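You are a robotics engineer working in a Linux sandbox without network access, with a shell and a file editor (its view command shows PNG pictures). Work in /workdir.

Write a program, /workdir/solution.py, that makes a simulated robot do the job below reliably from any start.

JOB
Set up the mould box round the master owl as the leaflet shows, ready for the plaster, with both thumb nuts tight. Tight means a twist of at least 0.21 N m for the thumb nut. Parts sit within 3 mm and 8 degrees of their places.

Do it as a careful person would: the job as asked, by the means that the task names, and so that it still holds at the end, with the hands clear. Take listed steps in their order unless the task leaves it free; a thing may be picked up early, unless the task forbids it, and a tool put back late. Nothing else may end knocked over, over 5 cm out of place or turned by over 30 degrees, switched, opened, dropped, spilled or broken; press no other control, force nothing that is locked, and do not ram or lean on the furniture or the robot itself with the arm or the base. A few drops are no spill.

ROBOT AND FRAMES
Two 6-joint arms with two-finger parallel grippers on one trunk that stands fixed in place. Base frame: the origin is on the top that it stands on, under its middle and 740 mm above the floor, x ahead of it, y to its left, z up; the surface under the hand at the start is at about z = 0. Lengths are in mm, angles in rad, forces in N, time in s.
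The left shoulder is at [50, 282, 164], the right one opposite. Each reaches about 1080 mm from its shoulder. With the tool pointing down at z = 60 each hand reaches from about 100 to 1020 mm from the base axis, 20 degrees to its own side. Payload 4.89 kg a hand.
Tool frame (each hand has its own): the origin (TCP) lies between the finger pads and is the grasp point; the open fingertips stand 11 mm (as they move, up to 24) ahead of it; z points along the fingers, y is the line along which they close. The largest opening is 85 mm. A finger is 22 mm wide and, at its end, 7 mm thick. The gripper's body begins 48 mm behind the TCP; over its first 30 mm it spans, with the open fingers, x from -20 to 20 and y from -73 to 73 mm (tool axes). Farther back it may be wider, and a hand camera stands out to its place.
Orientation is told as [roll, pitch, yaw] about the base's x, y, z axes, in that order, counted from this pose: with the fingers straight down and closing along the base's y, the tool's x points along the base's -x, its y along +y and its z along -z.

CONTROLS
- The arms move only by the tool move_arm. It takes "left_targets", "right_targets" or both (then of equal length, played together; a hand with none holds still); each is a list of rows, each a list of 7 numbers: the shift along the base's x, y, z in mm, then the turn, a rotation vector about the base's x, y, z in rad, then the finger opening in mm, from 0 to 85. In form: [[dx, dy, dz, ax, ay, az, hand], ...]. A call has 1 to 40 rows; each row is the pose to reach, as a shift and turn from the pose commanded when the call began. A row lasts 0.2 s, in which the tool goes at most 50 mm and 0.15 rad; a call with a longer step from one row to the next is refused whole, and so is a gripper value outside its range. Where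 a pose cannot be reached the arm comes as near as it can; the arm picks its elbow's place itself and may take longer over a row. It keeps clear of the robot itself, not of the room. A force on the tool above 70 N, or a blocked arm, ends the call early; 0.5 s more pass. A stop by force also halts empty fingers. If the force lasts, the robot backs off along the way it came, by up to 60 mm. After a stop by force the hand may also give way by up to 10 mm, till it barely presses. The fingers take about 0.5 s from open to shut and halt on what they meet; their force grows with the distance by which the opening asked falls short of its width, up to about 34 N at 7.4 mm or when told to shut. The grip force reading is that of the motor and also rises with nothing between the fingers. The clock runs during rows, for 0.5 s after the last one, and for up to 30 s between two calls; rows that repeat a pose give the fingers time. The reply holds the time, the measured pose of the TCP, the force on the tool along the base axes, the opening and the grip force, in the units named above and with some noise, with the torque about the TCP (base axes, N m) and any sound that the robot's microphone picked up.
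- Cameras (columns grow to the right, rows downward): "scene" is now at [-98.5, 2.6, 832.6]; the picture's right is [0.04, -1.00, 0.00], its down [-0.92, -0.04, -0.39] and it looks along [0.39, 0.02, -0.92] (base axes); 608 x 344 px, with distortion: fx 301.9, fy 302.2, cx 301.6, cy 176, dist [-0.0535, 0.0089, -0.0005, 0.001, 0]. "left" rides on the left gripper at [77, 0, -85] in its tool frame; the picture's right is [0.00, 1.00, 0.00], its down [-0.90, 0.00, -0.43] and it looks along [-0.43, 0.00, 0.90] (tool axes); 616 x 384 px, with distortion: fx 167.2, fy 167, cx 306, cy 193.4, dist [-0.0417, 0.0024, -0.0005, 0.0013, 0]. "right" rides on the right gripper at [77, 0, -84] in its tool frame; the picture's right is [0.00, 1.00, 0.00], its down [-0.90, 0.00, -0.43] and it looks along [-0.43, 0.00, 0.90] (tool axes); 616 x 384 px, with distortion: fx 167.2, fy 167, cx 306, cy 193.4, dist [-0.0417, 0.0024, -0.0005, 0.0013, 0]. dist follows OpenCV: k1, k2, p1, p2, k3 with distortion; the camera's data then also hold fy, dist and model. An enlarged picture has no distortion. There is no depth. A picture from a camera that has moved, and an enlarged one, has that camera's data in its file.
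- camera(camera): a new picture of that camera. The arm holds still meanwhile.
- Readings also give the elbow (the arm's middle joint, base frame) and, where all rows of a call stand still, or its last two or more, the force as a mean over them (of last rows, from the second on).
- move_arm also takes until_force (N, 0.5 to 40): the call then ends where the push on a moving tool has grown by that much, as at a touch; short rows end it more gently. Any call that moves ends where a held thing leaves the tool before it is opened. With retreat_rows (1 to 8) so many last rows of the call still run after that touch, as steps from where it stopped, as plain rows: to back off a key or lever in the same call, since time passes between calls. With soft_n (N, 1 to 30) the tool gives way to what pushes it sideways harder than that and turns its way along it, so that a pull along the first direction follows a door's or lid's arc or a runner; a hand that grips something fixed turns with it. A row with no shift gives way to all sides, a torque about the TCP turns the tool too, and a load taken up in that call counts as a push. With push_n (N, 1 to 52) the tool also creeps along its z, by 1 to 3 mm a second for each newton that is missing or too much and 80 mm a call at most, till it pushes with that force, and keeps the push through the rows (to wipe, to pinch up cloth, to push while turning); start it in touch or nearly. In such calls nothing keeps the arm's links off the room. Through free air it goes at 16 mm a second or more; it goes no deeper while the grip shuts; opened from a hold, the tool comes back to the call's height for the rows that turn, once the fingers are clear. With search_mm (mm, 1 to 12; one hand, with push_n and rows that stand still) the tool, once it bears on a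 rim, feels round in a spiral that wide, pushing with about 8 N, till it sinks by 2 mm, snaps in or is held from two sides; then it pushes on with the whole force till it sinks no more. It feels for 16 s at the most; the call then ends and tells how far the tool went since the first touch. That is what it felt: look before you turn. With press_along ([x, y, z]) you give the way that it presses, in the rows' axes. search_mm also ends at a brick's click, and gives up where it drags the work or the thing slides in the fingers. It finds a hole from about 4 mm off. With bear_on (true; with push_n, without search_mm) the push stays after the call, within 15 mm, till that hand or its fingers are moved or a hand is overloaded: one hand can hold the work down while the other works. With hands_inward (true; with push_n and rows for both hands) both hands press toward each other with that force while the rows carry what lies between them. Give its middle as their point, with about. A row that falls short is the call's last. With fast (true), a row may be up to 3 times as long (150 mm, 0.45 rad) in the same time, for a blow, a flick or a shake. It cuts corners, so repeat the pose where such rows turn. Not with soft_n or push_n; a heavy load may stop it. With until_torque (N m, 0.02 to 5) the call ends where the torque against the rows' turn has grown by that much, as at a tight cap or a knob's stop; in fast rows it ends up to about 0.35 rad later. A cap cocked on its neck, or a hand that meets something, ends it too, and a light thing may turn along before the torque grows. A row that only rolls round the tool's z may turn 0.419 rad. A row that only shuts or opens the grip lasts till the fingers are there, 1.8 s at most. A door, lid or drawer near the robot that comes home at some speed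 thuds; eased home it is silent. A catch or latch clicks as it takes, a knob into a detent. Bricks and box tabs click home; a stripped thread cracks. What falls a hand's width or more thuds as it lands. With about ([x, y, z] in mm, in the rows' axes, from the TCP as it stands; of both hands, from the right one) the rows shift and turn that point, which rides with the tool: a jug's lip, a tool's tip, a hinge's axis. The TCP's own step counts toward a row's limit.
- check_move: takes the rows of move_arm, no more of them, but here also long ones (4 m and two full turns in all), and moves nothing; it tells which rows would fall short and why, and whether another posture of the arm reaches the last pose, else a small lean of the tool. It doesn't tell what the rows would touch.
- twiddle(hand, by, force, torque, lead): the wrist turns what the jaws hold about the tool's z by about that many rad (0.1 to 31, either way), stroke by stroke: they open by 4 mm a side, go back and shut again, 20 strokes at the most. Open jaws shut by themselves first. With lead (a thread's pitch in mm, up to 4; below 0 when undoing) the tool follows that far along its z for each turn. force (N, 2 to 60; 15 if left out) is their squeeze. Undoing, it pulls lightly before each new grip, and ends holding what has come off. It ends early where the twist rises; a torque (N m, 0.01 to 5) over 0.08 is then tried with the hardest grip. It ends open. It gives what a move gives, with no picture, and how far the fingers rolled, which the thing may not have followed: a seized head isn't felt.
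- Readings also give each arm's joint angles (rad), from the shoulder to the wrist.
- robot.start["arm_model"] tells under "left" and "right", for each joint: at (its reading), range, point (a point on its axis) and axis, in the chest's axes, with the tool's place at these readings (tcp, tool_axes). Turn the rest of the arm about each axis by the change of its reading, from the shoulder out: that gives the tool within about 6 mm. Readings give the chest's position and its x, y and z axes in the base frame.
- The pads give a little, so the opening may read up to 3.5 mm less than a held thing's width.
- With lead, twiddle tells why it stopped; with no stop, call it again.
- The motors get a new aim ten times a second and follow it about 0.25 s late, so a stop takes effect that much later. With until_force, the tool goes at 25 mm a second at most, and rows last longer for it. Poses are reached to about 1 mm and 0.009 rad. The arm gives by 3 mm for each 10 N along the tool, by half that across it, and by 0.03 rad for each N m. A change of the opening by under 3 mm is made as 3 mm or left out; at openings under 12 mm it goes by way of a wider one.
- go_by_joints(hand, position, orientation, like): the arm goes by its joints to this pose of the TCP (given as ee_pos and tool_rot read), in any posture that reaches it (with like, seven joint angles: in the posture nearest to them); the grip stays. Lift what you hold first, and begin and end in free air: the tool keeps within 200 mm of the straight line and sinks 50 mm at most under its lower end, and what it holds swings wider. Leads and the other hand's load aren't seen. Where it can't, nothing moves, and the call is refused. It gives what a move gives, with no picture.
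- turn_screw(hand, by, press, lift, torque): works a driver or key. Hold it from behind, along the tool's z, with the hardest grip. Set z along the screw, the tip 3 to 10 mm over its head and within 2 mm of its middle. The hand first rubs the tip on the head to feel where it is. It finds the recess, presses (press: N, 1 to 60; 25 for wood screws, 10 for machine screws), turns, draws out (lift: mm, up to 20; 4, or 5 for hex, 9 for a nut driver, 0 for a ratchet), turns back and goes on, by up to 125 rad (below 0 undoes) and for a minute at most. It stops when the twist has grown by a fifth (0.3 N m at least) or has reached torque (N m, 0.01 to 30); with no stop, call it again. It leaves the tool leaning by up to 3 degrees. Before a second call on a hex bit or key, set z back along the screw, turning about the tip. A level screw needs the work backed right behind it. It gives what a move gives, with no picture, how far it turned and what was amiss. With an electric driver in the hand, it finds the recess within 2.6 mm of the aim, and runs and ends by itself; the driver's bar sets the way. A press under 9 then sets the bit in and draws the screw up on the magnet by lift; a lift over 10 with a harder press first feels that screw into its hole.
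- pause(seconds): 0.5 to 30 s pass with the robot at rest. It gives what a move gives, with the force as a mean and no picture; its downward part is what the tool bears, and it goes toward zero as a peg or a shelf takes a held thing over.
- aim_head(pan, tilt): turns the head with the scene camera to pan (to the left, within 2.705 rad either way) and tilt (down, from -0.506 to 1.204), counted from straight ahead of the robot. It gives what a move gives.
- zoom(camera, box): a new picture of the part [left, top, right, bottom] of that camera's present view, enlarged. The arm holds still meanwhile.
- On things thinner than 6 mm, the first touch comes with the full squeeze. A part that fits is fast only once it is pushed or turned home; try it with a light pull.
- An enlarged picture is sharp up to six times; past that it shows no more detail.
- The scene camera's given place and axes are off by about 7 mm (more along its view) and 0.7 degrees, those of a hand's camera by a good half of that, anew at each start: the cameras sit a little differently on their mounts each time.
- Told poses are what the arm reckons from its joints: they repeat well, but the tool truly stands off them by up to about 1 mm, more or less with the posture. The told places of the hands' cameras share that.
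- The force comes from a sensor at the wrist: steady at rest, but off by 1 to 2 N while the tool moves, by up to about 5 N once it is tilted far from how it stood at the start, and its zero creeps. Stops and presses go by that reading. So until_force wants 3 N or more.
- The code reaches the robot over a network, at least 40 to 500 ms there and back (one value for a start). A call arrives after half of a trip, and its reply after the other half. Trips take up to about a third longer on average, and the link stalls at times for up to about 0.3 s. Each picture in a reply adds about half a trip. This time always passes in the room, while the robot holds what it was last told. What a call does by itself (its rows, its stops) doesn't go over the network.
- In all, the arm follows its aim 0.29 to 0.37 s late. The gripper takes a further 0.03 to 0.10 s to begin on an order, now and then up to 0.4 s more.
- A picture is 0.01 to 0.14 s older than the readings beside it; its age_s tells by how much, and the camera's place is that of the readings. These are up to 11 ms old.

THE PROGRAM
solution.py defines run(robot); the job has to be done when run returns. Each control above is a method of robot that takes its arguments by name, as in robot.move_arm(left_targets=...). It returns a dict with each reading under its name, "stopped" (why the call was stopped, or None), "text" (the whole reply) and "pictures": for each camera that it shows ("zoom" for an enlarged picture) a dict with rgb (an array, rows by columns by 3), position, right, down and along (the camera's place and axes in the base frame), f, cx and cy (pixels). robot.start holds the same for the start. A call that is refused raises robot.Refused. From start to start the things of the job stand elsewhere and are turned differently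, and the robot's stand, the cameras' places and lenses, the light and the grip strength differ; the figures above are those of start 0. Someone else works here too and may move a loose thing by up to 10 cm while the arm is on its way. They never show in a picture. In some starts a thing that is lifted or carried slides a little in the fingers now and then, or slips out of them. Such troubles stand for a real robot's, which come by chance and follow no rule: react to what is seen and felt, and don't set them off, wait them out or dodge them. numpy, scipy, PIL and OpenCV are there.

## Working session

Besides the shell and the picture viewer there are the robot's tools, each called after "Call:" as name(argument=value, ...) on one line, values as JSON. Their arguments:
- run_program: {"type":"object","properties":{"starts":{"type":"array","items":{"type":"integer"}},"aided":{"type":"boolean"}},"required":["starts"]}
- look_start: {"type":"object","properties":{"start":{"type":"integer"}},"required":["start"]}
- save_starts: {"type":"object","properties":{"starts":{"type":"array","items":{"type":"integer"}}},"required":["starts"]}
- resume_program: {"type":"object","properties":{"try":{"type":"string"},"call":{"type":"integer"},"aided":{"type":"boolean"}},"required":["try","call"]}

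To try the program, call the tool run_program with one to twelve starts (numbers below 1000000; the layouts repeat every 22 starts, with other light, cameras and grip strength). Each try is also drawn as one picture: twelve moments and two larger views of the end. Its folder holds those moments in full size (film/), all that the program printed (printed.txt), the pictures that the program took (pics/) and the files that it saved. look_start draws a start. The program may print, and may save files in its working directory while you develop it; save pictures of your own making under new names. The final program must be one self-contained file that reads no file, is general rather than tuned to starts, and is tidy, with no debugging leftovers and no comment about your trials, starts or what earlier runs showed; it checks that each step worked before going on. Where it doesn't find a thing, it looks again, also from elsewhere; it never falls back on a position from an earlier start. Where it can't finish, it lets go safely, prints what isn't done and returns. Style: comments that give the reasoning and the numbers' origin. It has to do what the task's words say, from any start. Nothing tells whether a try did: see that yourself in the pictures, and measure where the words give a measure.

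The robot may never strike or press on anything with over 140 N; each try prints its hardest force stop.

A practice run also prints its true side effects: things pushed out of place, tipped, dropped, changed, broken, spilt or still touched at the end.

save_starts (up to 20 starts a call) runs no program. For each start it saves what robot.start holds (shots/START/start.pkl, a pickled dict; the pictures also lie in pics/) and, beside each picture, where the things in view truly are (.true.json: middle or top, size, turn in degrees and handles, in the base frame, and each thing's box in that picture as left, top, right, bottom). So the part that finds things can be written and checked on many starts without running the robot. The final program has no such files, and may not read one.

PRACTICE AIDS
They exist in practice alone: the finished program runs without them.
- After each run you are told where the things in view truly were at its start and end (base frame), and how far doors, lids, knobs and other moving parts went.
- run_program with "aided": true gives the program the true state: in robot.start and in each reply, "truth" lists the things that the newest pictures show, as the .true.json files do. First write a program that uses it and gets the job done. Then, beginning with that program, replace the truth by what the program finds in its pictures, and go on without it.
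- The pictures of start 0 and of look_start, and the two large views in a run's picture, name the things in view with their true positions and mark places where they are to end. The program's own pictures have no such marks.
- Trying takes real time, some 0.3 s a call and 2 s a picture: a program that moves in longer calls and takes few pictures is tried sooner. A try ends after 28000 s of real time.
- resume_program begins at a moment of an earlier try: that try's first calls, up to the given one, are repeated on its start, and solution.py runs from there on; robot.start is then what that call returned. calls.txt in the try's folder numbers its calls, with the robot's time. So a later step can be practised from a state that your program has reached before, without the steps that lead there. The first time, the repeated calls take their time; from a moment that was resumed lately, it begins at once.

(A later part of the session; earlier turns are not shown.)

```bash
cd /workdir/dev; cat c_shapes.py d_view.py
```

```text
# ----------------------------------------------------------------------------
# Shapes: unions of convex pieces, plus lines that lie in their faces.
# ----------------------------------------------------------------------------

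def ring(x, y, z, a, b=None, start=0.0, end=2 * PI, n=25):
    t = np.linspace(start, end, n)
    return np.c_[x + a * np.cos(t), y + (b or a) * np.sin(t), np.full(n, z)]


def lathe(profile, x=0.0):
    """A convex turned piece from (radius, height) pairs."""
    return np.vstack([ring(x, 0, z, r, n=33)[:-1] for r, z in profile])


def prism(outline, z0, z1):
    return np.array([(x, y, z) for x, y in outline for z in (z0, z1)], float)


def brick(x, y, z):
    return corners(*box(x, y, z))


def egg(middle, radii, bluntness=2.0, roll=0.0):
    """An ellipsoid round the x axis; a bluntness over 2 makes its flanks straighter."""
    t = np.linspace(-PI / 2, PI / 2, 15)
    along = np.sign(t) * np.abs(np.sin(t)) ** (2 / bluntness)
    across = np.abs(np.cos(t)) ** (2 / bluntness)
    round_x = np.linspace(0, 2 * PI, 24, endpoint=False)
    points = np.array([(a, r * np.cos(w), r * np.sin(w)) for a, r in zip(along, across) for w in round_x])
    return apply(pose(middle, (roll, 0, 0)), np.unique(points.round(5), axis=0) * radii)


class Shape:
    """Holds points along all edges that a picture may show, `step` mm apart.
    A line is (points, normal of the face that it lies in)."""

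    def __init__(self, pieces, lines=(), step=1.5, rounded=False):
        hulls = [ConvexHull(piece) for piece in pieces]
        self.pieces = [hull.points[hull.vertices] for hull in hulls]
        self.planes = [np.unique(hull.equations.round(5), axis=0) for hull in hulls]
        self.cloud = np.vstack(self.pieces)
        self.middle = (self.cloud.min(0) + self.cloud.max(0)) / 2
        self.radius = np.linalg.norm(self.cloud - self.middle, axis=1).max()
        self.boxes = [self._box_round(piece) for piece in self.pieces]
        samples = [self._hull_edges(hull, i, step) for i, hull in enumerate(hulls)]
        for points, normal in lines:
            normals = np.tile(normal, (len(points) - 1, 1))
            samples.append(self._along(points[:-1], points[1:], normals, normals, step))
        self.points, self.ways, self.left, self.right = np.split(np.vstack(samples), 4, axis=1)
        # Facets under 25 degrees apart stand for a round face, which shows only its outline.
        bend = (self.left * self.right).sum(1)
        self.sharp = ((bend < np.cos(np.radians(25))) | (bend > 1 - 1e-9)) & (not rounded)

    @staticmethod
    def _box_round(piece):
        low, high = piece.min(0), piece.max(0)
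        radii = np.linalg.norm((piece - (low + high) / 2)[:, :2], axis=1)
        return box(*zip(low, high), round_=radii.max() < 0.51 * (high - low)[:2].min())

    @staticmethod
    def _along(a, b, left, right, step):
        count = np.maximum(np.round(np.linalg.norm(b - a, axis=1) / step), 1).astype(int)
        edge = np.repeat(np.arange(len(a)), count)
        share = np.concatenate([(np.arange(n) + 0.5) / n for n in count])[:, None]
        return np.hstack([a[edge] + share * (b - a)[edge], unit(b - a)[edge], left[edge], right[edge]])

    def _hull_edges(self, hull, index, step):
        face, k = np.nonzero(hull.neighbors > np.arange(len(hull.simplices))[:, None])
        left, right = hull.equations[face, :3], hull.equations[hull.neighbors[face, k], :3]
        a, b = (hull.points[hull.simplices[face, (k + i) % 3]] for i in (1, 2))
        bent = (left * right).sum(1) < 1 - 1e-5
        samples = self._along(a[bent], b[bent], left[bent], right[bent], step)
        for i, planes in enumerate(self.planes):       # seams between pieces do not show
            if i != index:
                samples = samples[(samples[:, :3] @ planes[:, :3].T + planes[:, 3]).max(1) > 0.05]
        return samples

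    def way(self, A, B):
        """How far the shape's farthest point goes from one pose to another."""
        return np.linalg.norm(apply(A, self.cloud) - apply(B, self.cloud), axis=1).max()

    def gap(self, balls):
        """The least distance of balls (x, y, z, radius) from the shape's faces."""
        return min(((balls[:, :3] @ planes[:, :3].T + planes[:, 3]).max(1) - balls[:, 3]).min()
                   for planes in self.planes)

    def hides(self, points, eye, grow):
        """Which points lie behind this shape grown by so many mm; all in the shape's frame."""
        hidden = np.zeros(len(points), bool)
        for planes in self.planes:
            start = points @ planes[:, :3].T + planes[:, 3] - grow
            fall = start - (planes[:, :3] @ eye + planes[:, 3] - grow)
            cross = start / np.where(np.abs(fall) < 1e-9, 1e-9, fall)
            enter = np.where(fall >= 0, cross, 0).max(1)
            leave = np.where(fall < 0, cross, 1).min(1)
            hidden |= np.maximum(enter, 0) < np.minimum(leave, 1)
        return hidden

    def edges_seen_from(self, eye):
        sight = unit(eye - self.points)
        left, right = (sight * self.left).sum(1), (sight * self.right).sum(1)
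        outline = (left > 0) != (right > 0)
        seen = np.nonzero(outline | (self.sharp & (np.minimum(left, right) > 0.05)))[0]
        seen = seen[~self.hides(self.points[seen], eye, -0.2)]
        return self.points[seen], self.ways[seen]


# All sizes below were measured in enlarged hand-camera pictures of the parts.
# A part's origin lies under its middle, with x along its length.

PLATE_TOP, GROOVE_FLOOR, BOX_TOP, SCREW_TOP = 22.0, 14.0, 84.0, 113.6
CLAY_HEIGHT = 16.0
POST_X, GROOVE_Y, NOTCH_X, NOTCH_DEPTH = 98.0, 50.0, 74.0, 31.0
SLOT = 4.35                     # half the width of the grooves and notches; boards are 8 thick
STUD_HOLES = ((-54.0, 33.0), (50.0, 33.0))
CLAW_HOLE_X = 9.0


def base_shape():
    """The painted owl's head points to -x, which tells the base's two ends apart."""
    pieces = [brick((-120, 120), (-78, 78), (2, PLATE_TOP))]
    lines = [ring(-38.5, 0, PLATE_TOP, 16.2, 18.15, 0.7, 2 * PI - 0.7)]
    for s in (-1, 1):
        pieces += [lathe([(9, PLATE_TOP), (9, BOX_TOP)], s * POST_X),
                   lathe([(4, BOX_TOP), (4, SCREW_TOP - 1), (3, SCREW_TOP)], s * POST_X)]
        groove = np.array([(1, 1), (-1, 1), (-1, -1), (1, -1), (1, 1)]) * (95.5, SLOT) + (0, s * GROOVE_Y)
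        lines += [np.c_[groove, np.full(5, PLATE_TOP)],
                  ring(-1.4, 0, PLATE_TOP, 28.05, 20.55, s * 0.7, s * 2.5, 13),
                  ring(26, s * 12.55, PLATE_TOP, 5, 10.25, -s * 1.2, s * 2.8, 13)]
    return Shape(pieces, [(line, UP) for line in lines], step=3.0)


def clay_shape(side):
    """The half that lies at +y (side 1) or -y. Its origin is that of the whole bed.
    The outline is cut into convex slices where its inner edge turns inward."""
    inner = [[(-69, 0.3), (-55.3, 0.3), (-51.8, 13)], [(-51.8, 13), (-44, 19.2)],
             [(-44, 19.2), (-27, 20), (-13, 21.6)], [(-13, 21.6), (12.2, 22.6), (18.2, 25.6)],
             [(18.2, 25.6), (30.4, 25.6)], [(30.4, 25.6), (30.9, 8.9), (69, 16)]]
    flip = np.array([1, side, 1])
    pieces = [prism(edge + [(edge[-1][0], 45.1), (edge[0][0], 45.1)], 0, CLAY_HEIGHT) * flip for edge in inner]
    lines = [(ring(x, y, CLAY_HEIGHT, 4.8) * flip, UP) for x, y in STUD_HOLES]
    lines += [(ring(x, 34, z, 3.4) * flip, way) for x in (-25, 20) for z, way in ((CLAY_HEIGHT, UP), (0, -UP))]
    return Shape(pieces, lines, step=2.0)


def board_shape(length, height, notch_at, notches_up):
    """A board with two notches whose mouths flare. Its outline is given as (x, depth from the notched edge)."""
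    end, inner, outer = length / 2, notch_at - SLOT, notch_at + SLOT
    outlines = [[(x, depth) for x in (-end, end) for depth in (NOTCH_DEPTH, height)],
                [(s * x, depth) for s in (-1, 1) for x, depth in ((inner, NOTCH_DEPTH), (inner, 2), (inner - 1.5, 0))]]
    tooth = [(outer, NOTCH_DEPTH), (outer, 2), (outer + 1.5, 0), (end, 0), (end, NOTCH_DEPTH)]
    outlines += [[(s * x, depth) for x, depth in tooth] for s in (-1, 1)]
    edge, inward = (height, -1) if notches_up else (0, 1)
    return Shape([np.array([(x, y, edge + inward * depth) for x, depth in outline for y in (-4.1, 4.1)])
                  for outline in outlines], step=2.0)


def owl_shape():
    """It lies on its flat back: head at -x, body, beak and two feet."""
    eggs = [egg((-25.5, 0, 15.3), (15.3, 17.5, 16.3)), egg((10, 0, 14.5), (25.5, 20.2, 19), 2.3),
            egg((-19.6, 0, 29.5), (3.8, 8.4, 9.5))]
    eggs += [egg((37.7, s * 12.4, 24), (5.2, 6.2, 11), roll=-s * 0.68) for s in (-1, 1)]
    return Shape([np.maximum(points, (-np.inf, -np.inf, 0)) for points in eggs], step=3.0, rounded=True)


def plug_shape():
    return Shape([prism([(-18.3, -8), (18.3, -14.8), (18.3, 14.8), (-18.3, 8)], 0, 26)])


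def stud_shape():
    return Shape([lathe([(3.3, 0), (4.4, 1.9), (4.4, 10.2)]),
                  lathe([(7.4, 10.2), (7.2, 18.8), (5.5, 22.8)])], step=1.0)


def claw_shape():
    """A bar on two feet; the toe that hooks over the short board is at -x."""
    return Shape([brick((-26.9, 26.9), (-11.9, 11.9), (6, 17))]
                 + [brick((s * 20.1, s * 26.9), (-11.9, 11.9), (0, 6)) for s in (-1, 1)],
                 [(ring(CLAW_HOLE_X, 0, 17, 4.8), UP), (ring(CLAW_HOLE_X, 0, 6, 4.8), -UP)])


def nut_shape():
    """A chamfered knob with twelve lobes, on a boss. Every other lobe belongs to one convex piece."""
    turns = np.arange(12)[:, None] * PI / 6 + np.linspace(0, PI / 6, 7)
    lobes = (14.5 - 0.5 * np.cos(12 * turns))[..., None] * np.dstack([np.cos(turns), np.sin(turns)])
    halves = [np.vstack(lobes[i::2]) for i in (0, 1)]
    return Shape([lathe([(9, 0), (9, 5.3)])]
                 + [np.vstack([prism(half, 6.4, 16.3), prism(0.94 * half, 5.3, 17.4)]) for half in halves],
                 [(ring(0, 0, 17.4, 4.3, n=49), UP), (ring(0, 0, 0, 4.3, n=49), -UP)])


def leaflet_shape():
    """A panel on a prop, leaning back by 31 degrees; its origin is the middle of its foot."""
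    shape = Shape([np.array([(x, y, z) for x in (-210, 210) for y, z in ((0, 3), (160, 265), (193, 3))])], step=5.0)
    shape.boxes = moved(pose(turn=(-np.radians(31), 0, 0)), [box((-210, 210), (0, 160), (0, 310))])
    return shape


def joined(*placed, step):
    return Shape([apply(T, piece) for shape, T in placed for piece in shape.pieces], step=step)

# ----------------------------------------------------------------------------
# Pictures, and fitting a shape's edges to them.
# ----------------------------------------------------------------------------

def camera_pose(picture):
    T = np.eye(4)
    T[:3, :3] = Rotation.from_matrix(np.c_[picture["right"], picture["down"], picture["along"]]).as_matrix()
    T[:3, 3] = picture["position"]
    return T


def fill(clouds, size):
    canvas = np.zeros((size[1], size[0]), np.uint8)
    for pixels in clouds:
        cv2.fillConvexPoly(canvas, cv2.convexHull((np.clip(pixels, -3e4, 3e4) * 8).astype(np.int32)), 1, shift=3)
    return canvas


def grown(mask, pixels):
    width = 2 * int(round(pixels)) + 1
    return cv2.dilate(mask.astype(np.uint8), cv2.getStructuringElement(cv2.MORPH_ELLIPSE, (width, width))) > 0


class View:
    """A picture without distortion, with its camera's pose."""

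    def __init__(self, rgb, T, f, centre):
        # The told centre counts from the picture's corner; pixel indices count from a pixel's middle.
        self.rgb, self.T, self.f, self.centre = rgb, T, f, np.array(centre) - 0.5
        self.size = np.array(rgb.shape[1::-1])
        self.smooth = cv2.GaussianBlur(rgb.astype(np.float32), (0, 0), 0.7)
        # Most pixels lie on plain faces, so the median step between them is the grain.
        grain = np.median(np.linalg.norm(self.smooth[::3, 2:] - self.smooth[::3, :-2], axis=2))
        self.faintest_edge = max(5.0, 2.2 * grain)
        self.blocked = np.zeros(rgb.shape[:2], bool)    # where the robot itself is in the picture

    @property
    def eye(self):
        return self.T[:3, 3]

    def project(self, points):
        c = apply(inv(self.T), points)
        return c[..., :2] / np.maximum(c[..., 2:], 1.0) * self.f + self.centre

    def on_level(self, pixels, z):
        """Where the sight lines of these pixels meet the height z (far off if they do not)."""
        flat_rays = (np.asarray(pixels, float) - self.centre) / self.f
        rays = np.concatenate([flat_rays, np.ones_like(flat_rays[..., :1])], -1) @ self.T[:3, :3].T
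        return self.eye + rays * (z - self.eye[2]) / np.minimum(rays[..., 2:], -1e-3)

    def pixels_per_mm(self, point):
        return self.f / max(apply(inv(self.T), point)[2], 1.0)

    def inside(self, pixels, border=0.0):
        return ((pixels > border) & (pixels < self.size - 1 - border)).all(-1)

    def at(self, mask, points):
        """The mask's value where these points appear; False outside the picture."""
        pixels = self.project(points)
        column, row = np.clip(pixels.round().astype(int), 0, self.size - 1).T
        return mask[row, column] & self.inside(pixels, 3)

    def outline(self, pieces):
        """The mask of the pixels that these convex pieces cover."""
        clouds = []
        for piece in pieces:
            depth = apply(inv(self.T), piece)[:, 2:] - 10       # what is nearer than 10 mm is cut off
            ahead = depth[:, 0] > 0
            a, b = depth[ahead, None], depth[~ahead]
            cuts = (piece[~ahead] * a - piece[ahead, None] * b) / (a - b)
            if ahead.any():
                clouds.append(self.project(np.vstack([piece[ahead], cuts.reshape(-1, 3)])))
        return fill(clouds, self.size) > 0

    def edges_near(self, pixels, along, reach):
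        """For each pixel, the offset across `along` to the likeliest edge within reach."""
        across = np.c_[-along[:, 1], along[:, 0]]
        steps = np.arange(-int(reach) - 4, int(reach) + 5)
        grid = pixels[:, None] + steps[:, None] * across[:, None]
        strips = [(grid + k * along[:, None]).astype(np.float32) for k in (-1.5, 0, 1.5)]
        colour = sum(cv2.remap(self.smooth, s[..., 0], s[..., 1], cv2.INTER_LINEAR,
                               borderMode=cv2.BORDER_REPLICATE) for s in strips) / 3
        rise = np.linalg.norm(colour[:, 2:] - colour[:, :-2], axis=2)
        near = np.lib.stride_tricks.sliding_window_view(rise, 7, axis=1)
        before, here, after, steps = near[..., 2], near[..., 3], near[..., 4], steps[4:-4]
        # An edge's rise dies away within 3 pixels on both sides; that of a soft shadow goes on.
        flank = np.maximum(near[..., :3].min(2), near[..., 4:].min(2))
        peak = (here >= before) & (here >= after) & (here > self.faintest_edge) & (here > 1.3 * flank)
        # The square root keeps a glaring edge from outbidding a fair one that is nearer.
        merit = peak * np.sqrt(here) * np.exp(-(steps / reach) ** 2)
        at = np.arange(len(pixels)), merit.argmax(1)
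        bend = np.minimum(before[at] - 2 * here[at] + after[at], -1e-6)
        offset = steps[at[1]] + np.clip(0.5 * (before[at] - after[at]) / bend, -0.5, 0.5)
        return across, offset, peak[at]


def visible_edges(shape, T, view, others):
    """The shape's edge points that this view can show; `others` are (shape, pose) in the way."""
    points, ways = shape.edges_seen_from(apply(inv(T), view.eye))
    world = apply(T, points)
    # Edges at the table drown in their own shadow.
    keep = view.at(~view.blocked, world) & (world[:, 2] > 2.5)
    for other, at in others:
        index = np.nonzero(keep)[0]
        keep[index] = ~other.hides(apply(inv(at), world[index]), apply(inv(at), view.eye), 0.8)
    return points[keep], ways[keep]


def edge_offsets(points, ways, T, view, reach):
    pixels = view.project(apply(T, points))
    along = unit(view.project(apply(T, points + 0.2 * ways)) - pixels)
    return (pixels, *view.edges_near(pixels, along, reach))


def fit(shape, guess, view, doubt, reach, others=(), pivot=None):
    """Moves a shape from `guess` until its edges lie on those in the view.
    doubt: how far the guess may be off in the six ways of the frame `pivot` (mm, rad).
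    reach: how far to look for edges at first (mm).
    Returns the pose and the share of its visible edges that the picture bears out."""
    middle = apply(guess, shape.middle)
    pivot = pose(middle) if pivot is None else pivot
    scale = view.pixels_per_mm(middle)
    firmness = np.diag(1 / np.array(doubt, float) ** 2)
    change, T = np.zeros(6), guess
    for i, pixels_off in enumerate(np.geomspace(max(reach * scale, 3), 2.5, 7)):
        if i % 3 == 0:
            points, ways = visible_edges(shape, T, view, others)
        if len(points) < 20:
            return T, 0.0
        pixels, across, offset, found = edge_offsets(points, ways, T, view, pixels_off)
        target = (pixels * across).sum(1) + offset
        # Neighbouring points err alike: all together count as 30 measurements good to 0.15 mm.
        trust = 30 / len(points) / max(0.15 * scale, 0.4) ** 2
        for _ in range(3):
            world = apply(T, points)
            c = apply(inv(view.T), world)
            miss = target - (view.project(world) * across).sum(1)
            slope = np.c_[across, -(across * c[:, :2]).sum(1) / c[:, 2]] * view.f / c[:, 2:]
            slope = slope @ view.T[:3, :3].T @ pivot[:3, :3]
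            J = np.c_[slope, np.cross(apply(inv(pivot), world), slope)]
            weight = trust * found / (1 + (miss / max(pixels_off / 3.5, 0.7)) ** 2)
            change += np.linalg.solve(J.T * weight @ J + firmness, J.T @ (weight * miss) - firmness @ change)
            T = pivot @ pose(change[:3], change[3:]) @ inv(pivot) @ guess
    # The shapes are true to about 0.4 mm, and an edge is placed to about a pixel.
    near = max(1.2, 0.4 * scale)
    _, across, offset, found = edge_offsets(points, ways, T, view, near + 1)
    # Both main directions count alike, or a board's long edges would outvote its ends.
    weights = (across @ np.linalg.eigh(across.T @ across)[1]) ** 2
    return T, float(np.mean((found & (np.abs(offset) < near)) @ weights / (weights.sum(0) + 1e-9)))


def best_fit(shape, guesses, view, doubt, reach, others=(), pivot=None):
    """Tries the guesses, the likeliest first, until one fits beyond doubt. A later one has to fit clearly better.
    A fit can stick on a faint edge beside the true one, so the first guess is also tried with a longer reach."""
    best = guesses[0], 0.0
    for guess, far in [(guesses[0], reach), (guesses[0], 2.4 * reach)] + [(guess, reach) for guess in guesses[1:]]:
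        T, edges = fit(shape, guess, view, doubt, far, others, pivot)
        best = (T, edges) if edges > best[1] + 0.06 else best
        if best[1] > 0.85:
            break
    return best
```

```bash
cd /workdir/dev; cat e_find.py f_parts.py
```

```text
# ----------------------------------------------------------------------------
# Finding things: blobs of a thing's colour, matched by outline, confirmed by edges.
# ----------------------------------------------------------------------------

class Colours:
    """A view's colours as log(R/G) and log(G/B), counted from the table's own, which
    cancels the camera's cast; and its brightness over that of the table nearby."""

    def __init__(self, view, free):
        log = np.log(view.smooth + 4)
        tint = -np.diff(log, axis=2)
        sample, centre = tint[::3, ::3][free[::3, ::3]], np.array([0.09, 0.22])     # beige
        for radius in (0.18, 0.1, 0.06):
            near = sample[np.linalg.norm(sample - centre, axis=1) < radius]
            centre = np.median(near, axis=0) if len(near) > 200 else centre
        self.red, self.yellow = np.moveaxis(tint - centre, 2, 0)
        self.table = np.hypot(self.red, self.yellow) < 0.09
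        weight = (self.table & free)[::8, ::8].astype(np.float32) + 1e-4
        blur = 8 * max(view.pixels_per_mm(view.on_level(view.size / 2, 0)), 1)      # 64 mm, wider than a shadow
        level = cv2.GaussianBlur(weight * log[::8, ::8, 1], (0, 0), blur) / cv2.GaussianBlur(weight, (0, 0), blur)
        self.light = np.exp(log[..., 1] - cv2.resize(level, tuple(view.size)))
        self.grey = (np.abs(self.red + 0.1) < 0.17) & (self.yellow < -0.07) & (self.yellow > -0.42)


# Each limit lies midway between the colour clusters that the things form.
COLOUR = {
    "green": lambda c: (c.red < -0.28) & (c.yellow > -0.1),
    "yellow": lambda c: (c.yellow > 0.33) & (c.red < 0.45 * c.yellow),
    "clay": lambda c: (c.red > 0.2) & (c.yellow > 0.17 * c.red) & (c.yellow < 1.3 * c.red),
    "red": lambda c: (c.red > 0.27) & (c.yellow < 0.25 * c.red),
    "blue": lambda c: (c.red + c.yellow < -0.36) & (c.yellow < -0.1),
    "wood": lambda c: (c.red > 0.03) & (c.red < 0.25) & (c.yellow > 0.07) & (c.yellow < 0.4),
    "white": lambda c: c.grey & (c.light > 0.62),
    "bright": lambda c: c.grey & (c.light > 0.85),
    "black": lambda c: (c.red < 0.08) & (c.red > -0.3) & (c.yellow < 0) & (c.light < 0.55 + 0.2 * c.grey),
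    "grey": lambda c: c.grey & (c.yellow < -0.11),
    "not table": lambda c: ~c.table,
}


def slide(shape, poses, view, votes, way, size):
    """Slides the shape's outline in each pose over the view, by up to `way` pixels, at a scale
    that makes its radius `size` pixels. A pixel votes 1 if it has the thing's colour, -1 if not
    and 0 if it is hidden. The poses share their middle. Returns (merit, best pose) for each."""
    middle = apply(poses[0], shape.middle)
    pixel, shrink = view.project(middle), size / (shape.radius * view.pixels_per_mm(middle))
    edge = int(1.5 * size)
    half = np.round(np.multiply(way, shrink)).astype(int) + edge
    window = cv2.warpAffine(votes, np.c_[np.eye(2) * shrink, half - pixel * shrink], tuple(2 * half + 1))
    matches = []
    for T in poses:
        clouds = [(view.project(apply(T, piece)) - pixel) * shrink + edge for piece in shape.pieces]
        body = fill(clouds, (2 * edge + 1,) * 2)
        stencil = (1.4 * body - 0.4 * grown(body, size / 10)).astype(np.float32)
        _, most, _, corner = cv2.minMaxLoc(cv2.matchTemplate(window, stencil, cv2.TM_CCORR))
        end = view.on_level(pixel + (np.add(corner, edge) - half) / shrink, middle[2])
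        matches.append((most / max(body.sum(), 1), shifted(T, end - middle)))
    return matches


def turned(T, about, yaws):
    """The pose turned about the upright through one of its own points."""
    x, y, _ = apply(T, about)
    return [flat(x, y, yaw) @ flat(-x, -y) @ T for yaw in yaws]


def guesses(kind, rest, view, votes, blob):
    """The likeliest poses for a blob: the best two that face different ways, or four of a tipped thing."""
    shape, (left, top, width, height) = kind.mark, blob
    middle = apply(rest, shape.middle)
    start = view.on_level((left + width / 2, top + height / 2), middle[2])
    radius = shape.radius * view.pixels_per_mm(start)
    step = PI / 24                          # moves the rim by 3 of the 22 pixels in the radius
    turns, ways = (kind.turns, 2) if abs(rest[2, 2]) > 0.99 else ((0, 2 * PI), 4)
    poses = turned(shifted(rest, start - middle), shape.middle, np.arange(*turns, step))
    matches = sorted(slide(shape, poses, view, votes, (width / 2 + radius / 2, height / 2 + radius / 2), 22),
                     key=lambda match: -match[0])
    best = []
    for _, T in matches:
        if len(best) < ways and all(angle(T, other) > PI / ways for other in best):
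            best.append(T)
    fine = np.linspace(-step, step, 9)
    return [max(slide(shape, turned(T, shape.middle, fine), view, votes, (radius / 4,) * 2, 55),
                key=lambda match: match[0])[1] for T in best]


def quality_of(kind, T, edges, view, coloured, free):
    """0 unless enough of the thing is in view, has its colour, stands out from what is
    round it and shows its edges; 1 if all that is wholly so."""
    shown = min(view.at(free, apply(T, kind.mark.points)).mean() / kind.in_view, 1)
    if shown < 0.4 or edges < 0.45:
        return 0.0
    body = view.outline([apply(T, piece) for piece in kind.mark.pieces])
    rim = grown(body, 4 * view.pixels_per_mm(T[:3, 3])) & ~body
    cover, spill = ((coloured & free & area).sum() / max((free & area).sum(), 1) for area in (body, rim))
    return (cover > 0.55 and spill < 0.45) * shown * (cover - spill + 2 * edges) / 3


LEVEL = (1e-3, 1e-5, 1e-5)      # doubt about the height and tilt of a thing that rests on the table
LOOSE = (8, 0.15, 0.15)         # and of one that lies or leans on other things


def spot(kinds, most, view, colours, free, others, tipped=False, level=LEVEL):
    """Up to `most` things of these kinds, which share a colour, in the `free` pixels of a view,
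    as (quality, kind, pose), the best first. Their pixels are taken out of `free`.
    With `tipped`, they may lie otherwise than upright."""
    coloured = COLOUR[kinds[0].colour](colours)
    found, count = [], -1
    while count < len(found) < most:        # things that touch form one blob, so look again
        count, trials = len(found), []
        votes = cv2.blur(np.where(free, np.where(coloured, 1, -1), 0).astype(np.float32), (3, 3))
        for *blob, area in cv2.connectedComponentsWithStats((votes > 0.3).astype(np.uint8))[2][1:]:
            scale = view.pixels_per_mm(view.on_level(np.add(blob[:2], np.divide(blob[2:], 2)), 0))
            if area < 0.12 * (kinds[0].mark.radius * scale) ** 2:
                continue
            for kind, rest in [(kind, rest) for kind in kinds for rest in kind.rests[:None if tipped else 1]]:
                reach = 1.5 + 0.03 * kind.shape.radius
                for T in guesses(kind, rest, view, votes, blob):
                    for off in (2 * reach, reach) if level is LOOSE else (reach,):
                        T, edges = fit(kind.shape, T, view, (off, off, *level, 0.1), off, others)
                    trials.append((quality_of(kind, T, edges, view, coloured, free), edges, kind, T))
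        for quality, edges, kind, T in sorted(trials, key=lambda trial: -trial[0]):
            if quality > 0.5 and len(found) < most and quality_of(kind, T, edges, view, coloured, free) > 0.8 * quality:
                found.append((quality, kind, T))
                body = view.outline([apply(T, piece) for piece in kind.shape.pieces])
                free &= ~grown(body, 2 * view.pixels_per_mm(T[:3, 3]))
    return found

# ----------------------------------------------------------------------------
# The things of the job, how each is held, and where the leaflet puts it.
# ----------------------------------------------------------------------------

def resting(shape, down):
    """The pose in which a shape lies on the table with this direction of its own pointing down."""
    T = pose(turn=unit(np.cross(down, -UP) + (1e-6, 0, 0)) * np.arccos(-down[2]))
    return shifted(T, -apply(T, shape.cloud)[:, 2].min() * UP)


def settled(T):
    """What is let go on the table within half a radian of upright falls upright."""
    return levelled(T) if tilt_of(T) < 0.5 else T


class Kind:
    """period: the turn after which the thing looks the same.
    mark: the part of the shape that has its colour, if not all.
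    in_view: the share of it that can be seen against the table.
    grips: (x, y, height, width, the axis along which the fingers close). With a level axis the height
        is the least one of the fingertips in the seat; otherwise it is that of the middle between them.
    lean: how far the hand may lean when it seats the thing.
    entry: how far above its seat the thing first meets what guides it.
    drop: how far above its seat it has to be let go.
    sides: its own directions that may point down after a fall or on the way back, the more upright first."""

    def __init__(self, name, shape, colour=None, period=2 * PI, turns=None, mark=None, in_view=1.0,
                 grips=(), lean=0.0, entry=0.0, drop=0.0, sides=()):
        self.name, self.shape, self.colour, self.period = name, shape, colour, period
        self.turns, self.mark, self.in_view = turns or (0, period), mark or shape, in_view
        self.grips, self.lean, self.entry, self.drop = grips, lean, entry, drop
        self.stages = [np.eye(4)] + [resting(shape, unit(np.array(down, float))) for down in sides]
        self.rests = [T for T in self.stages if np.allclose(settled(T), T)]
        self.alike = [flat(0, 0, yaw) for yaw in np.arange(0, 2 * PI - 1e-6, period)]
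        _, spread = np.unique(np.round(shape.points / 20), axis=0, return_index=True)
        self.balls = np.c_[shape.points[spread], np.full(len(spread), 3.0)]

    def like(self, T, other):
        """Of the poses that look the same as T, the one nearest to `other`."""
        yaw = yaw_of(inv(T) @ other)
        return T @ flat(0, 0, yaw if self.period == ROUND else self.period * np.round(yaw / self.period))


class Board(Kind):
    """A board that falls may lean at any angle short of upside down, low on the rack or high on the base."""

    def __init__(self, name, colour, length, height, notch_at, notches_up, **more):
        shape = board_shape(length, height, notch_at, notches_up)
        super().__init__(name, shape, colour, PI, lean=0.55, sides=[Y, -Y], **more)
        self.length = length
        self.rests = [shifted(resting(shape, (0, np.sin(roll), -np.cos(roll))), floor * UP)
                      for roll in np.arange(7) * PI / 8 for floor in (9, 50)]


ROUND = PI / 6                  # a turned part is tried in twelve turns
PITCH = 1.25                    # the screws are M8
X, Y, Z = np.eye(3)
CLAYS = [Kind("clay half", clay_shape(s), "clay", lean=0.55, entry=14, sides=[s * Y, Z],
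              grips=[(0, s * 33.6, 3, 23, Y), (-27, s * 32.6, 3, 25, Y), (49.7, s * 12.5, 3, 38.4, X),
                     (0, s * 33.6, 8, CLAY_HEIGHT, Z)])
         for s in (1, -1)]
# The fingertips have to stay above the clay, so the owl falls the last few millimetres.
# On its side it is too long to be held by its ends; held aslant, it can be rolled to within 25 degrees of its back.
OWL = Kind("owl", owl_shape(), "white", entry=16, drop=6.5, sides=[(0, 0.42, -0.9), (0, -0.42, -0.9), Y, -Y],
           grips=[(9, 0, 10, 39.2, Y)] + [(9, 0, 14.5, 39, 0.54 * s * Y + 0.8417 * Z) for s in (1, -1)])
# The plug is the same upside down, so one of its slanting sides stands for both.
PLUG = Kind("plug", plug_shape(), "yellow", entry=16, sides=[(-6.8, 36.6, 0), X, -X],
            grips=[(-4, 0, 17.5, 25.4, Y), (0, 0, 17.5, 36.6, X), (0, 0, 13, 26, Z)])
STUD = Kind("stud", stud_shape(), "green", ROUND, entry=10.2, sides=[X, Z],
            grips=[(0, 0, 11.7, 14.8, Y), (0, 0, 11.4, 22.8, Z)])
LONG_BOARD = Board("long board", "bright", 190, 70, NOTCH_X, True, entry=24, grips=[(x, 0, 48, 8, Y) for x in (0, 35)])
# Gripped in its middle, a short board would put a finger too near the post.
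SHORT_BOARD = Board("short board", "blue", 140, 62, GROOVE_Y, False, entry=62, grips=[(26, 0, 40, 8, Y)])
BOARDS = [LONG_BOARD, SHORT_BOARD]
CLAW = Kind("claw", claw_shape(), "red", lean=0.27, entry=SCREW_TOP - BOX_TOP + 6, sides=[Y, -Y, X, -X, Z],
            grips=[(3, 0, 7.5, 24, Y), (0, 0, 7.5, 54, X)])
# A nut slides down its screw until the thread takes it, six turns above the claw.
NUT = Kind("thumb nut", nut_shape(), "black", ROUND, entry=SCREW_TOP - 95, drop=6 * PITCH,
           sides=[(6.4, 0, -5.5), X, Z], grips=[(0, 0, 6.5, 29.1, Y), (0, 0, 8.7, 17.4, Z)])

BASE = Kind("base", base_shape(), "grey")
BLOCK = Kind("stud block", Shape([brick((-85, 85), (-18, 18), (0, 16))], step=3.0), "wood", PI)
RACK = Kind("rack", Shape([brick((-35, 35), (-90, 90), (0, 18))], step=3.0), "wood", PI)
RACK_SLOTS = [flat(0, y, 0, 6) for y in (69, 23, -23, -69)]     # the long boards, then the short ones
# The leaflet faces the robot, and only its lower part is seen against the table.
LEAFLET = Kind("leaflet", leaflet_shape(), "not table", turns=(-2.4, -0.7), in_view=0.7, mark=Shape(
    [np.array([(x, y, z) for x in (-210, 210) for y, z in ((0, 3), (114, 190), (5, 3))])], step=9.0))


class Thing:
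    """T is its pose, or None while that is not known; seat is where it belongs on the base.
    A board in the rack and a part in its seat ride on that `host`, at the pose `berth`."""

    def __init__(self, kind, seat=None):
        self.kind, self.seat = kind, seat
        self.T = self.last_place = self.host = self.berth = None

    @property
    def done(self):
        return self.host is not None and self.host.kind is BASE

    @property
    def middle(self):
        return apply(self.T, self.kind.shape.middle)

    def change_places(self, other):
        for name in ("T", "last_place", "host", "berth"):
            vars(self)[name], vars(other)[name] = vars(other)[name], vars(self)[name]


def loaded(host, riders):
    """The kind of thing that the base or the rack makes with what rides on it.
    The white boards are too like the table, so the rack is found by the blue ones."""
    shape = joined((host.kind.shape, np.eye(4)), *((part.kind.shape, part.berth) for part in riders), step=3.0)
    blue = [(part.kind.shape, part.berth) for part in riders if part.kind is SHORT_BOARD]
    if host.kind is RACK and blue:
        return Kind("rack", shape, "blue", mark=joined(*blue, step=6.0))
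    return Kind(host.kind.name, shape, "not table")


def parts_in_order():
    """The parts in the order of the leaflet's steps, with their seats as its top view shows."""
    # The clay halves are aimed 0.15 mm outward, within their pins' play, so as to pass each other.
    seats = [(kind, flat(0, 0.15 * side, 0, PLATE_TOP)) for kind, side in zip(CLAYS, (1, -1))]
    seats += [(OWL, flat(-12, 0, 0, PLATE_TOP)), (PLUG, flat(50.3, 0, 0, PLATE_TOP))]
    seats += [(STUD, flat(x, side * y, 0, PLATE_TOP + CLAY_HEIGHT - STUD.entry))
              for side in (1, -1) for x, y in STUD_HOLES]
    seats += [(LONG_BOARD, flat(0, y, 0, GROOVE_FLOOR)) for y in (GROOVE_Y, -GROOVE_Y)]
    seats += [(SHORT_BOARD, flat(x, 0, PI / 2, PLATE_TOP)) for x in (NOTCH_X, -NOTCH_X)]
    seats += [(CLAW, flat(0, 0, yaw) @ flat(POST_X - CLAW_HOLE_X, 0, 0, BOX_TOP - 6)) for yaw in (0, PI)]
    seats += [(NUT, flat(x, 0, 0, BOX_TOP + 11)) for x in (POST_X, -POST_X)]
    return [Thing(kind, seat) for kind, seat in seats]
```

```bash
cd /workdir/dev; cat g_rig.py
```

```text
# ----------------------------------------------------------------------------
# The robot: readings, pictures and moves that keep clear of all that is known.
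# ----------------------------------------------------------------------------

class Trouble(Exception):
    """A step did not work out; it may be tried again."""


# The robot stops by itself short of its own links, taking the hand as open whatever it holds.
# These balls and margins were fitted to what check_move allows.
GUARD = np.array([(0, 41, -6, 4), (0, -41, -6, 4), (0, 62, -66, 20), (0, -62, -66, 20),
                  (0, 0, -63, 35), (0, 0, -124, 52), (73, 0, -106, 14)], float)
LINK_MARGIN, LINK_MARGINS = 42.0, dict(foot=36.0, column=30.0, shoulder=15.0)
MAST_MARGIN, MAST_FOOT_MARGIN = 36.0, 20.0      # of the arm, and of the hand
ROOM_MARGIN = 12.0              # to walls, leaflet and mast, whose places are known to some 5 mm
TRAVEL_MARGIN = 20.0            # to things, on the way, where rows cut corners
TRAVEL_HEIGHT = 50.0            # over the owl, the tallest thing that may lie about unnoticed
TRAVEL_MARGINS = (3.0, TRAVEL_MARGIN, TRAVEL_HEIGHT)
PAD_GIVE = 4.5                  # the opening is told to read up to 3.5 mm under a held thing's width
ROWS = 22                       # to a call: they turn by less than half a turn, where rotation vectors jump
LEVERS = np.array([700, 700, 600, 350, 300, 100])       # mm that the hand moves for each rad of a joint


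def guarded(links_, less=0.0):
    return [(name, a, b, radius + LINK_MARGINS.get(name, LINK_MARGIN) - less) for name, a, b, radius in links_]


def whole_arm(hand, q):
    """The links' capsules and, as very short ones, the hand's guard."""
    balls = carried(tool_poses(hand, q), GUARD).transpose(1, 0, 2)
    return capsules(hand, q) + [("hand", ball[:, :3], ball[:, :3] + 1e-3, ball[0, 3]) for ball in balls]


class Arm:
    """opening is what the fingers were told, width what they read. A part that is `held` has the
    pose `grip` in the tool frame, and was `gripped` at that width."""

    def __init__(self, hand, start):
        self.hand = hand
        self.read(start)
        self.opening, self.held, self.grip, self.gripped = 85.0, None, None, 0.0
        self.lens = start["pictures"][hand]
        self.camera = inv(self.tool) @ camera_pose(self.lens)
        self.mount = np.eye(4)      # the camera's true pose, counted from the told one

    def read(self, reply):
        position, turn, joints, self.width = (
            reply[f"{self.hand}_{name}"] for name in ("ee_pos", "tool_rot", "joint angles", "grip_width"))
        self.tool = pose(position, Rotation.from_euler("xyz", turn).as_rotvec()) @ TOOL_DOWN
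        self.q = np.delete(joints, 2)       # the third of the seven readings is no joint

    @property
    def widest(self):
        """The opening at which the fingers hide least of the picture."""
        return self.opening if self.held else 85.0

    def balls(self, opening=None):
        """The hand with what it holds."""
        balls = hand_balls(self.opening if opening is None else opening)
        if self.held:
            balls = np.vstack([balls, carried(self.grip[None], self.held.kind.balls)[0]])
        return balls


class Rig:
    """The robot, together with what is known of the room."""

    def __init__(self, robot):
        self.robot = robot
        self.arms = {hand: Arm(hand, robot.start) for hand in SIDE}
        self.scene_lens, self.scene_error = robot.start["pictures"]["scene"], np.eye(4)
        self.things, self.walls = [], []
        self.mishaps = []       # (arm, tool pose) at which something went wrong
        self.random = np.random.default_rng(0)

    def other(self, arm):
        return self.arms["left" if arm.hand == "right" else "right"]

    def call(self, control, **arguments):
        try:
            reply = getattr(self.robot, control)(**arguments)
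        except self.robot.Refused as refusal:
            raise Trouble(f"{control} was refused: {refusal}") from None
        for arm in self.arms.values():
            if arm.hand + "_ee_pos" in reply:
                arm.read(reply)
            if arm.held:
                arm.held.T = arm.tool @ arm.grip
                if arm.width < arm.gripped - PAD_GIVE:
                    part, arm.held = arm.held, None
                    self.lose(part)
                    raise Trouble(f"the {part.kind.name} slipped out of the hand")
        return reply

    # What is known of the things.

    def riders(self, host):
        return [thing for thing in self.things if thing.host is host]

    def place(self, thing, T):
        thing.T = T
        for rider in self.riders(thing):
            rider.T = None if T is None else T @ rider.berth

    def lose(self, thing):
        thing.last_place, thing.host = thing.T[:3, 3] * (1, 1, 0), None
        self.place(thing, None)

    def placed(self, but=None):
        """The things whose place is known and that are in no hand."""
        held = [arm.held for arm in self.arms.values()]
        return [thing for thing in self.things if thing.T is not None and thing is not but and thing not in held]

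    # Pictures.

    def block_robot(self, view, slack):
        joints, openings = ({hand: getattr(arm, name) for hand, arm in self.arms.items()} for name in ("q", "width"))
        view.blocked = view.outline(robot_pieces(joints, openings, view.eye, slack)) | (view.rgb.max(2) == 0)
        return view

    def zoom(self, camera, lens, T, points, tiles=1):
        """Enlarged pictures that together show these points from the camera pose T."""
        c = apply(inv(T), points)
        ideal = np.clip(c[:, :2] / np.maximum(c[:, 2:], 10), -2.2, 2.2)
        square = (ideal ** 2).sum(1, keepdims=True)
        pixels = ideal * (1 + lens["dist"][0] * square + lens["dist"][1] * square ** 2) * lens["f"]
        size, least = np.array(lens["rgb"].shape[1::-1]), np.array([64, 40])
        pixels = np.clip(pixels + (lens["cx"], lens["cy"]), 0, size)
        span = np.maximum(np.ptp(pixels, axis=0), least)
        low = np.clip((pixels.min(0) + pixels.max(0) - span) / 2, 0, size - span)
        boxes = [np.r_[np.floor(low + span * tile / tiles), np.ceil(low + span * np.add(tile, 1) / tiles)]
                 for tile in itertools.product(range(tiles), repeat=2)]
        return [self.call("zoom", camera=camera, box=np.minimum(b, np.r_[size, size]).astype(int).tolist())
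                ["pictures"]["zoom"] for b in boxes]

    def hand_view(self, arm, points):
        """An enlarged picture of those of the points that the gripper does not hide."""
        camera = arm.tool @ arm.camera @ arm.mount
        whole = self.block_robot(View(arm.lens["rgb"], camera, arm.lens["f"], (arm.lens["cx"], arm.lens["cy"])), 0.004)
        shown = whole.at(~whole.blocked, points)
        picture, = self.zoom(arm.hand, arm.lens, camera, points[shown] if shown.any() else points)
        view = View(picture["rgb"], camera_pose(picture) @ arm.mount, picture["f"], (picture["cx"], picture["cy"]))
        return self.block_robot(view, 0.004)

    def scene_view(self, points):
        """Three by three enlarged pictures, put together: about one pixel to the millimetre.
        They all look the same way and differ only in scale and centre."""
        tiles = self.zoom("scene", self.scene_lens, camera_pose(self.scene_lens), points, tiles=3)
        f = np.median([tile["f"] for tile in tiles])
        lows = [-np.array([tile["cx"], tile["cy"]]) * f / tile["f"] for tile in tiles]
        highs = [low + np.array(tile["rgb"].shape[1::-1]) * f / tile["f"] for low, tile in zip(lows, tiles)]
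        corner = np.min(lows, 0)
        width, height = (np.max(highs, 0) - corner).astype(int)
        rgb = np.zeros((height, width, 3), np.uint8)
        for low, tile in zip(lows, tiles):
            cv2.warpAffine(tile["rgb"], np.c_[np.eye(2) * f / tile["f"], low - corner], (width, height), rgb,
                           cv2.INTER_LINEAR, cv2.BORDER_TRANSPARENT)
        return self.block_robot(View(rgb, self.scene_error @ camera_pose(tiles[0]), f, -corner), 0.014)

    # Clearances: how many mm are left beyond the margin, for each row of joint angles.

    def obstacles(self, but=None):
        """What has to be passed with a wide berth, and what the fingers may come close to."""
        room, things = self.walls + MAST, []
        for thing in self.placed(but):
            (room if thing.kind is LEAFLET else things).extend(moved(thing.T, thing.kind.shape.boxes))
        return Boxes(room), Boxes(things)

    @staticmethod
    def clearance(hand, q, balls, obstacles):
        """Columns: the arm to the room and to itself; the hand to things; the hand's height."""
        room, things = obstacles
        parts = capsules(hand, q)
        tools = tool_poses(hand, q)
        links_, held, guard = link_balls(stout(parts[2:])), carried(tools, balls), carried(tools, GUARD)
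        own = np.minimum.reduce([link_gap(np.hstack([guard, link_balls(parts[7:])]), guarded(parts[:4])),
                                 Boxes(MAST).gap(link_balls(parts[3:6])) - MAST_MARGIN,
                                 Boxes(MAST[:1]).gap(guard) - MAST_FOOT_MARGIN])
        wide = np.minimum.reduce([room.gap(links_), things.gap(links_), room.gap(held), link_gap(held, parts[:6]),
                                  (links_[..., 2] - links_[..., 3]).min(1)])
        return np.c_[np.minimum(own, wide - ROOM_MARGIN), things.gap(held),
                     (held[..., 2] - held[..., 3]).min(1)]

    def apart(self, arm, q, balls, other_q):
        """The clearance to the other arm when that stands at other_q."""
        other = self.other(arm)
        mine, its = whole_arm(arm.hand, q), whole_arm(other.hand, other_q)
        my_hand = carried(tool_poses(arm.hand, q), balls)
        its_hand = carried(tool_poses(other.hand, other_q), other.balls())
        # Of two links' margins, the smaller one counts.
        return np.minimum.reduce([link_gap(link_balls(guarded(mine[2:], LINK_MARGIN)), guarded(its)),
                                  link_gap(my_hand, its) - ROOM_MARGIN, link_gap(its_hand, mine) - ROOM_MARGIN])

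    # Ways from one posture to another.

    def route(self, arm, goal, opening, wary):
        """Joint angles to pass through: straight, else over the top, else by a random search.
        The margins to the room and the robot are widened by `wary`."""
        obstacles, balls, other_q = self.obstacles(), arm.balls(opening), self.other(arm).q
        ends = np.array([arm.q, goal])

        def spare(q):
            return (np.c_[self.clearance(arm.hand, q, balls, obstacles), self.apart(arm, q, balls, other_q)]
                    - (wary, TRAVEL_MARGIN, TRAVEL_HEIGHT, wary))

        # An end may lie within the margins; the way then has to leave them steadily or straight up.
        at_ends = np.minimum(spare(ends), 0) - 0.5
        if at_ends[1, [0, 3]].min() + wary < -ROOM_MARGIN:
            raise Trouble("there is no room for the arm at its goal")

        def free(a, b, steadily=0.1):
            q = np.linspace(a, b, int(np.abs((b - a) * LEVERS).max() / 12) + 2)
            gone = np.abs((q[:, None] - ends) * LEVERS).max(2)
            allowed = np.minimum((at_ends + steadily * gone[..., None]).min(1), 0)
            return all((spare(q[i::4]) >= allowed[i::4]).all() for i in (2, 0, 1, 3) if i < len(q))

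        if free(*ends):
            return list(ends)
        tools = tool_poses(arm.hand, ends)
        for height in (160, 220, 300, 400):
            over = joints_for(arm.hand, [shifted(T, UP * max(height - T[2, 3], 0)) for T in tools])
            way = [ends[0], *over, ends[1]]
            if not np.isnan(over).any() and all(map(free, way, way[1:], (0, 0.1, 0))):
                return way
        return self.random_route(ends, free)

    def random_route(self, ends, free):
        """Grows a tree of free steps from each end until they meet (RRT-Connect), then cuts it short."""
        trees = [[[end]] for end in ends]       # each branch is held as its whole way from the root

        def grow(tree, aim):
            way = min(tree, key=lambda way: np.linalg.norm((aim - way[-1]) * LEVERS))
            step = way[-1] + (aim - way[-1]) * min(1, 150 / max(np.linalg.norm((aim - way[-1]) * LEVERS), 1e-9))
            if free(way[-1], step):
                tree.append(way + [step])
                return tree[-1]
            return None

        for i in range(600):
            aim = self.random.normal(ends[self.random.integers(2)], (0.5, 0.4, 0.4, 0.4, 0.15, 0.8))
            mine = grow(trees[i % 2], np.clip(aim, JOINT_LOW, JOINT_HIGH))
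            while mine and (theirs := grow(trees[1 - i % 2], mine[-1])):
                if np.allclose(theirs[-1], mine[-1]):
                    rest = (mine + theirs[::-1])[::-1 if i % 2 else 1]
                    way = rest[:1]
                    while len(rest) > 1:
                        rest = rest[next((j for j in range(len(rest) - 1, 1, -1) if free(rest[0], rest[j])), 1):]
                        way.append(rest[0])
                    return way
        raise Trouble("no free way was found")

    # Moves.

    @staticmethod
    def rows(arm, start, poses):
        targets = [[*(T[:3, 3] - start[:3, 3]), *turn_of(T @ inv(start)), arm.opening] for T in poses]
        return {arm.hand + "_targets": np.round(targets, 5).tolist()}

    def follow(self, arm, poses, opening=None, **options):
        """Takes the tool through poses that are at most a row apart; returns the last reply.
        The rows count from the measured pose, which takes up the arm's own small error."""
        arm.opening = arm.opening if opening is None else opening
        start = arm.tool
        while poses:
            stretch, poses = poses[:ROWS], poses[ROWS:]
            reply = self.call("move_arm", **self.rows(arm, start, stretch), **options)
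            if reply["stopped"]:
                break
            start = stretch[-1]
        return reply

    def line(self, arm, goal, step=40.0, **options):
        rows = int(max(distance(arm.tool, goal) / step, angle(arm.tool, goal) / 0.13)) + 1
        return self.follow(arm, [blend(arm.tool, goal, i / rows) for i in range(1, rows + 1)] + [goal], **options)

    def arrive(self, arm, goal, reply):
        if reply["stopped"] or distance(arm.tool, goal) > 6 or angle(arm.tool, goal) > 0.04:
            raise Trouble(f"the {arm.hand} arm did not get there: {reply['stopped']}")

    def move(self, arm, goal, **options):
        """A straight move through free air."""
        self.arrive(arm, goal, self.line(arm, goal, **options))

    def travel(self, arm, goal, opening=None, then=()):
        """Goes round all obstacles to these joint angles. The robot has to agree to each stretch,
        and to the poses `then` after the last, since it strays from a way that it cannot follow."""
        for wary in (0, 20):
            way, poses = self.route(arm, goal, max(arm.width, opening or 0), wary), []
            for a, b in zip(way, way[1:]):
                fine = tool_poses(arm.hand, np.linspace(a, b, 11))
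                rows = 10 * max(max(distance(A, B) / 45, angle(A, B) / 0.135) for A, B in zip(fine, fine[1:]))
                rows = int(max(rows, np.abs(b - a).max() / 0.2)) + 1
                # Each corner is repeated, so that the arm, which lags, does not cut it.
                poses += [*tool_poses(arm.hand, np.linspace(a, b, rows + 1)[1:]), fine[-1]]
            while self.allowed(arm, (poses + list(then))[:ROWS]):
                stretch, poses = poses[:ROWS], poses[ROWS:]
                self.arrive(arm, stretch[-1], self.follow(arm, stretch, opening))
                if not poses:
                    return
        raise Trouble(f"the {arm.hand} arm would come too near the robot itself")

    def allowed(self, arm, poses):
        return "would meet" not in self.call("check_move", **self.rows(arm, arm.tool, poses))["text"]

    def set_fingers(self, arm, opening):
        return self.follow(arm, [arm.tool], opening)

    def withdraw(self):
        """Lifts each hand that is down among the things, by 50 mm or as far as the arm has room."""
        for arm in self.arms.values():
            way = [shifted(arm.tool, step * (UP if arm.held else -arm.tool[:3, 2])) for step in range(0, 51, 10)]
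            q = joints_for(arm.hand, way)
            q = q[np.logical_and.accumulate(~np.isnan(q).any(1))]
            if arm.tool[2, 3] < BOX_TOP + 60 and len(q):
                room = self.clearance(arm.hand, q, arm.balls(), self.obstacles())[:, 0]
                steps = np.logical_and.accumulate(room >= min(room[0], 0) - 1).sum()
                self.line(arm, way[steps - 1], until_force=15)

    def parking(self, arm):
        """Postures for an idle arm, the handiest first: raised, with the tool down and swung outward;
        bolt upright, which clears the table round its foot; swung inward, over the other arm's way."""
        folded = [(pan, -0.1, 1.6, 1.5, PI / 2, 0) for pan in (-0.45, -0.2, -0.05, 0.1, -0.9, -1.4, 0.4, 0.8)]
        upright = [(pan, -0.15, 0.5, 0.35, PI / 2, 0) for pan in (0, -0.6, 0.6, -1.2, 1.2, -1.8, 1.8, -2.3, -2.8)]
        q = np.array(folded[:6] + upright + folded[6:])
        spare = self.clearance(arm.hand, q, arm.balls(), self.obstacles())
        return q[(spare > (8, TRAVEL_MARGIN, TRAVEL_HEIGHT)).all(1)]

    def park(self, arm, *clear_of):
        """Parks an arm clear of the other one, as that stands now and in the postures `clear_of`."""
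        parks = self.parking(arm)
        for other_q in (self.other(arm).q, *clear_of):
            parks = parks[self.apart(arm, parks, arm.balls(), other_q) > 0] if len(parks) else parks
        for q in parks[:1]:
            self.reach(arm, q)

    def park_both(self):
        """An arm may have to wait for the other before it can take its handiest park."""
        for hand in (*SIDE, *SIDE):
            self.park(self.arms[hand])

    def reach(self, arm, q):
        if np.abs(q - arm.q).max() > 0.03:
            self.travel(arm, q)

    def go(self, arm, q, park, opening=None, then=()):
        """Sends the other arm to `park` and this one to q; if this one is in the way, it yields first."""
        if self.apart(arm, arm.q[None], arm.balls(), park)[0] < 0:
            self.park(arm, park)
        self.reach(self.other(arm), park)
        self.travel(arm, q, opening, then)
```

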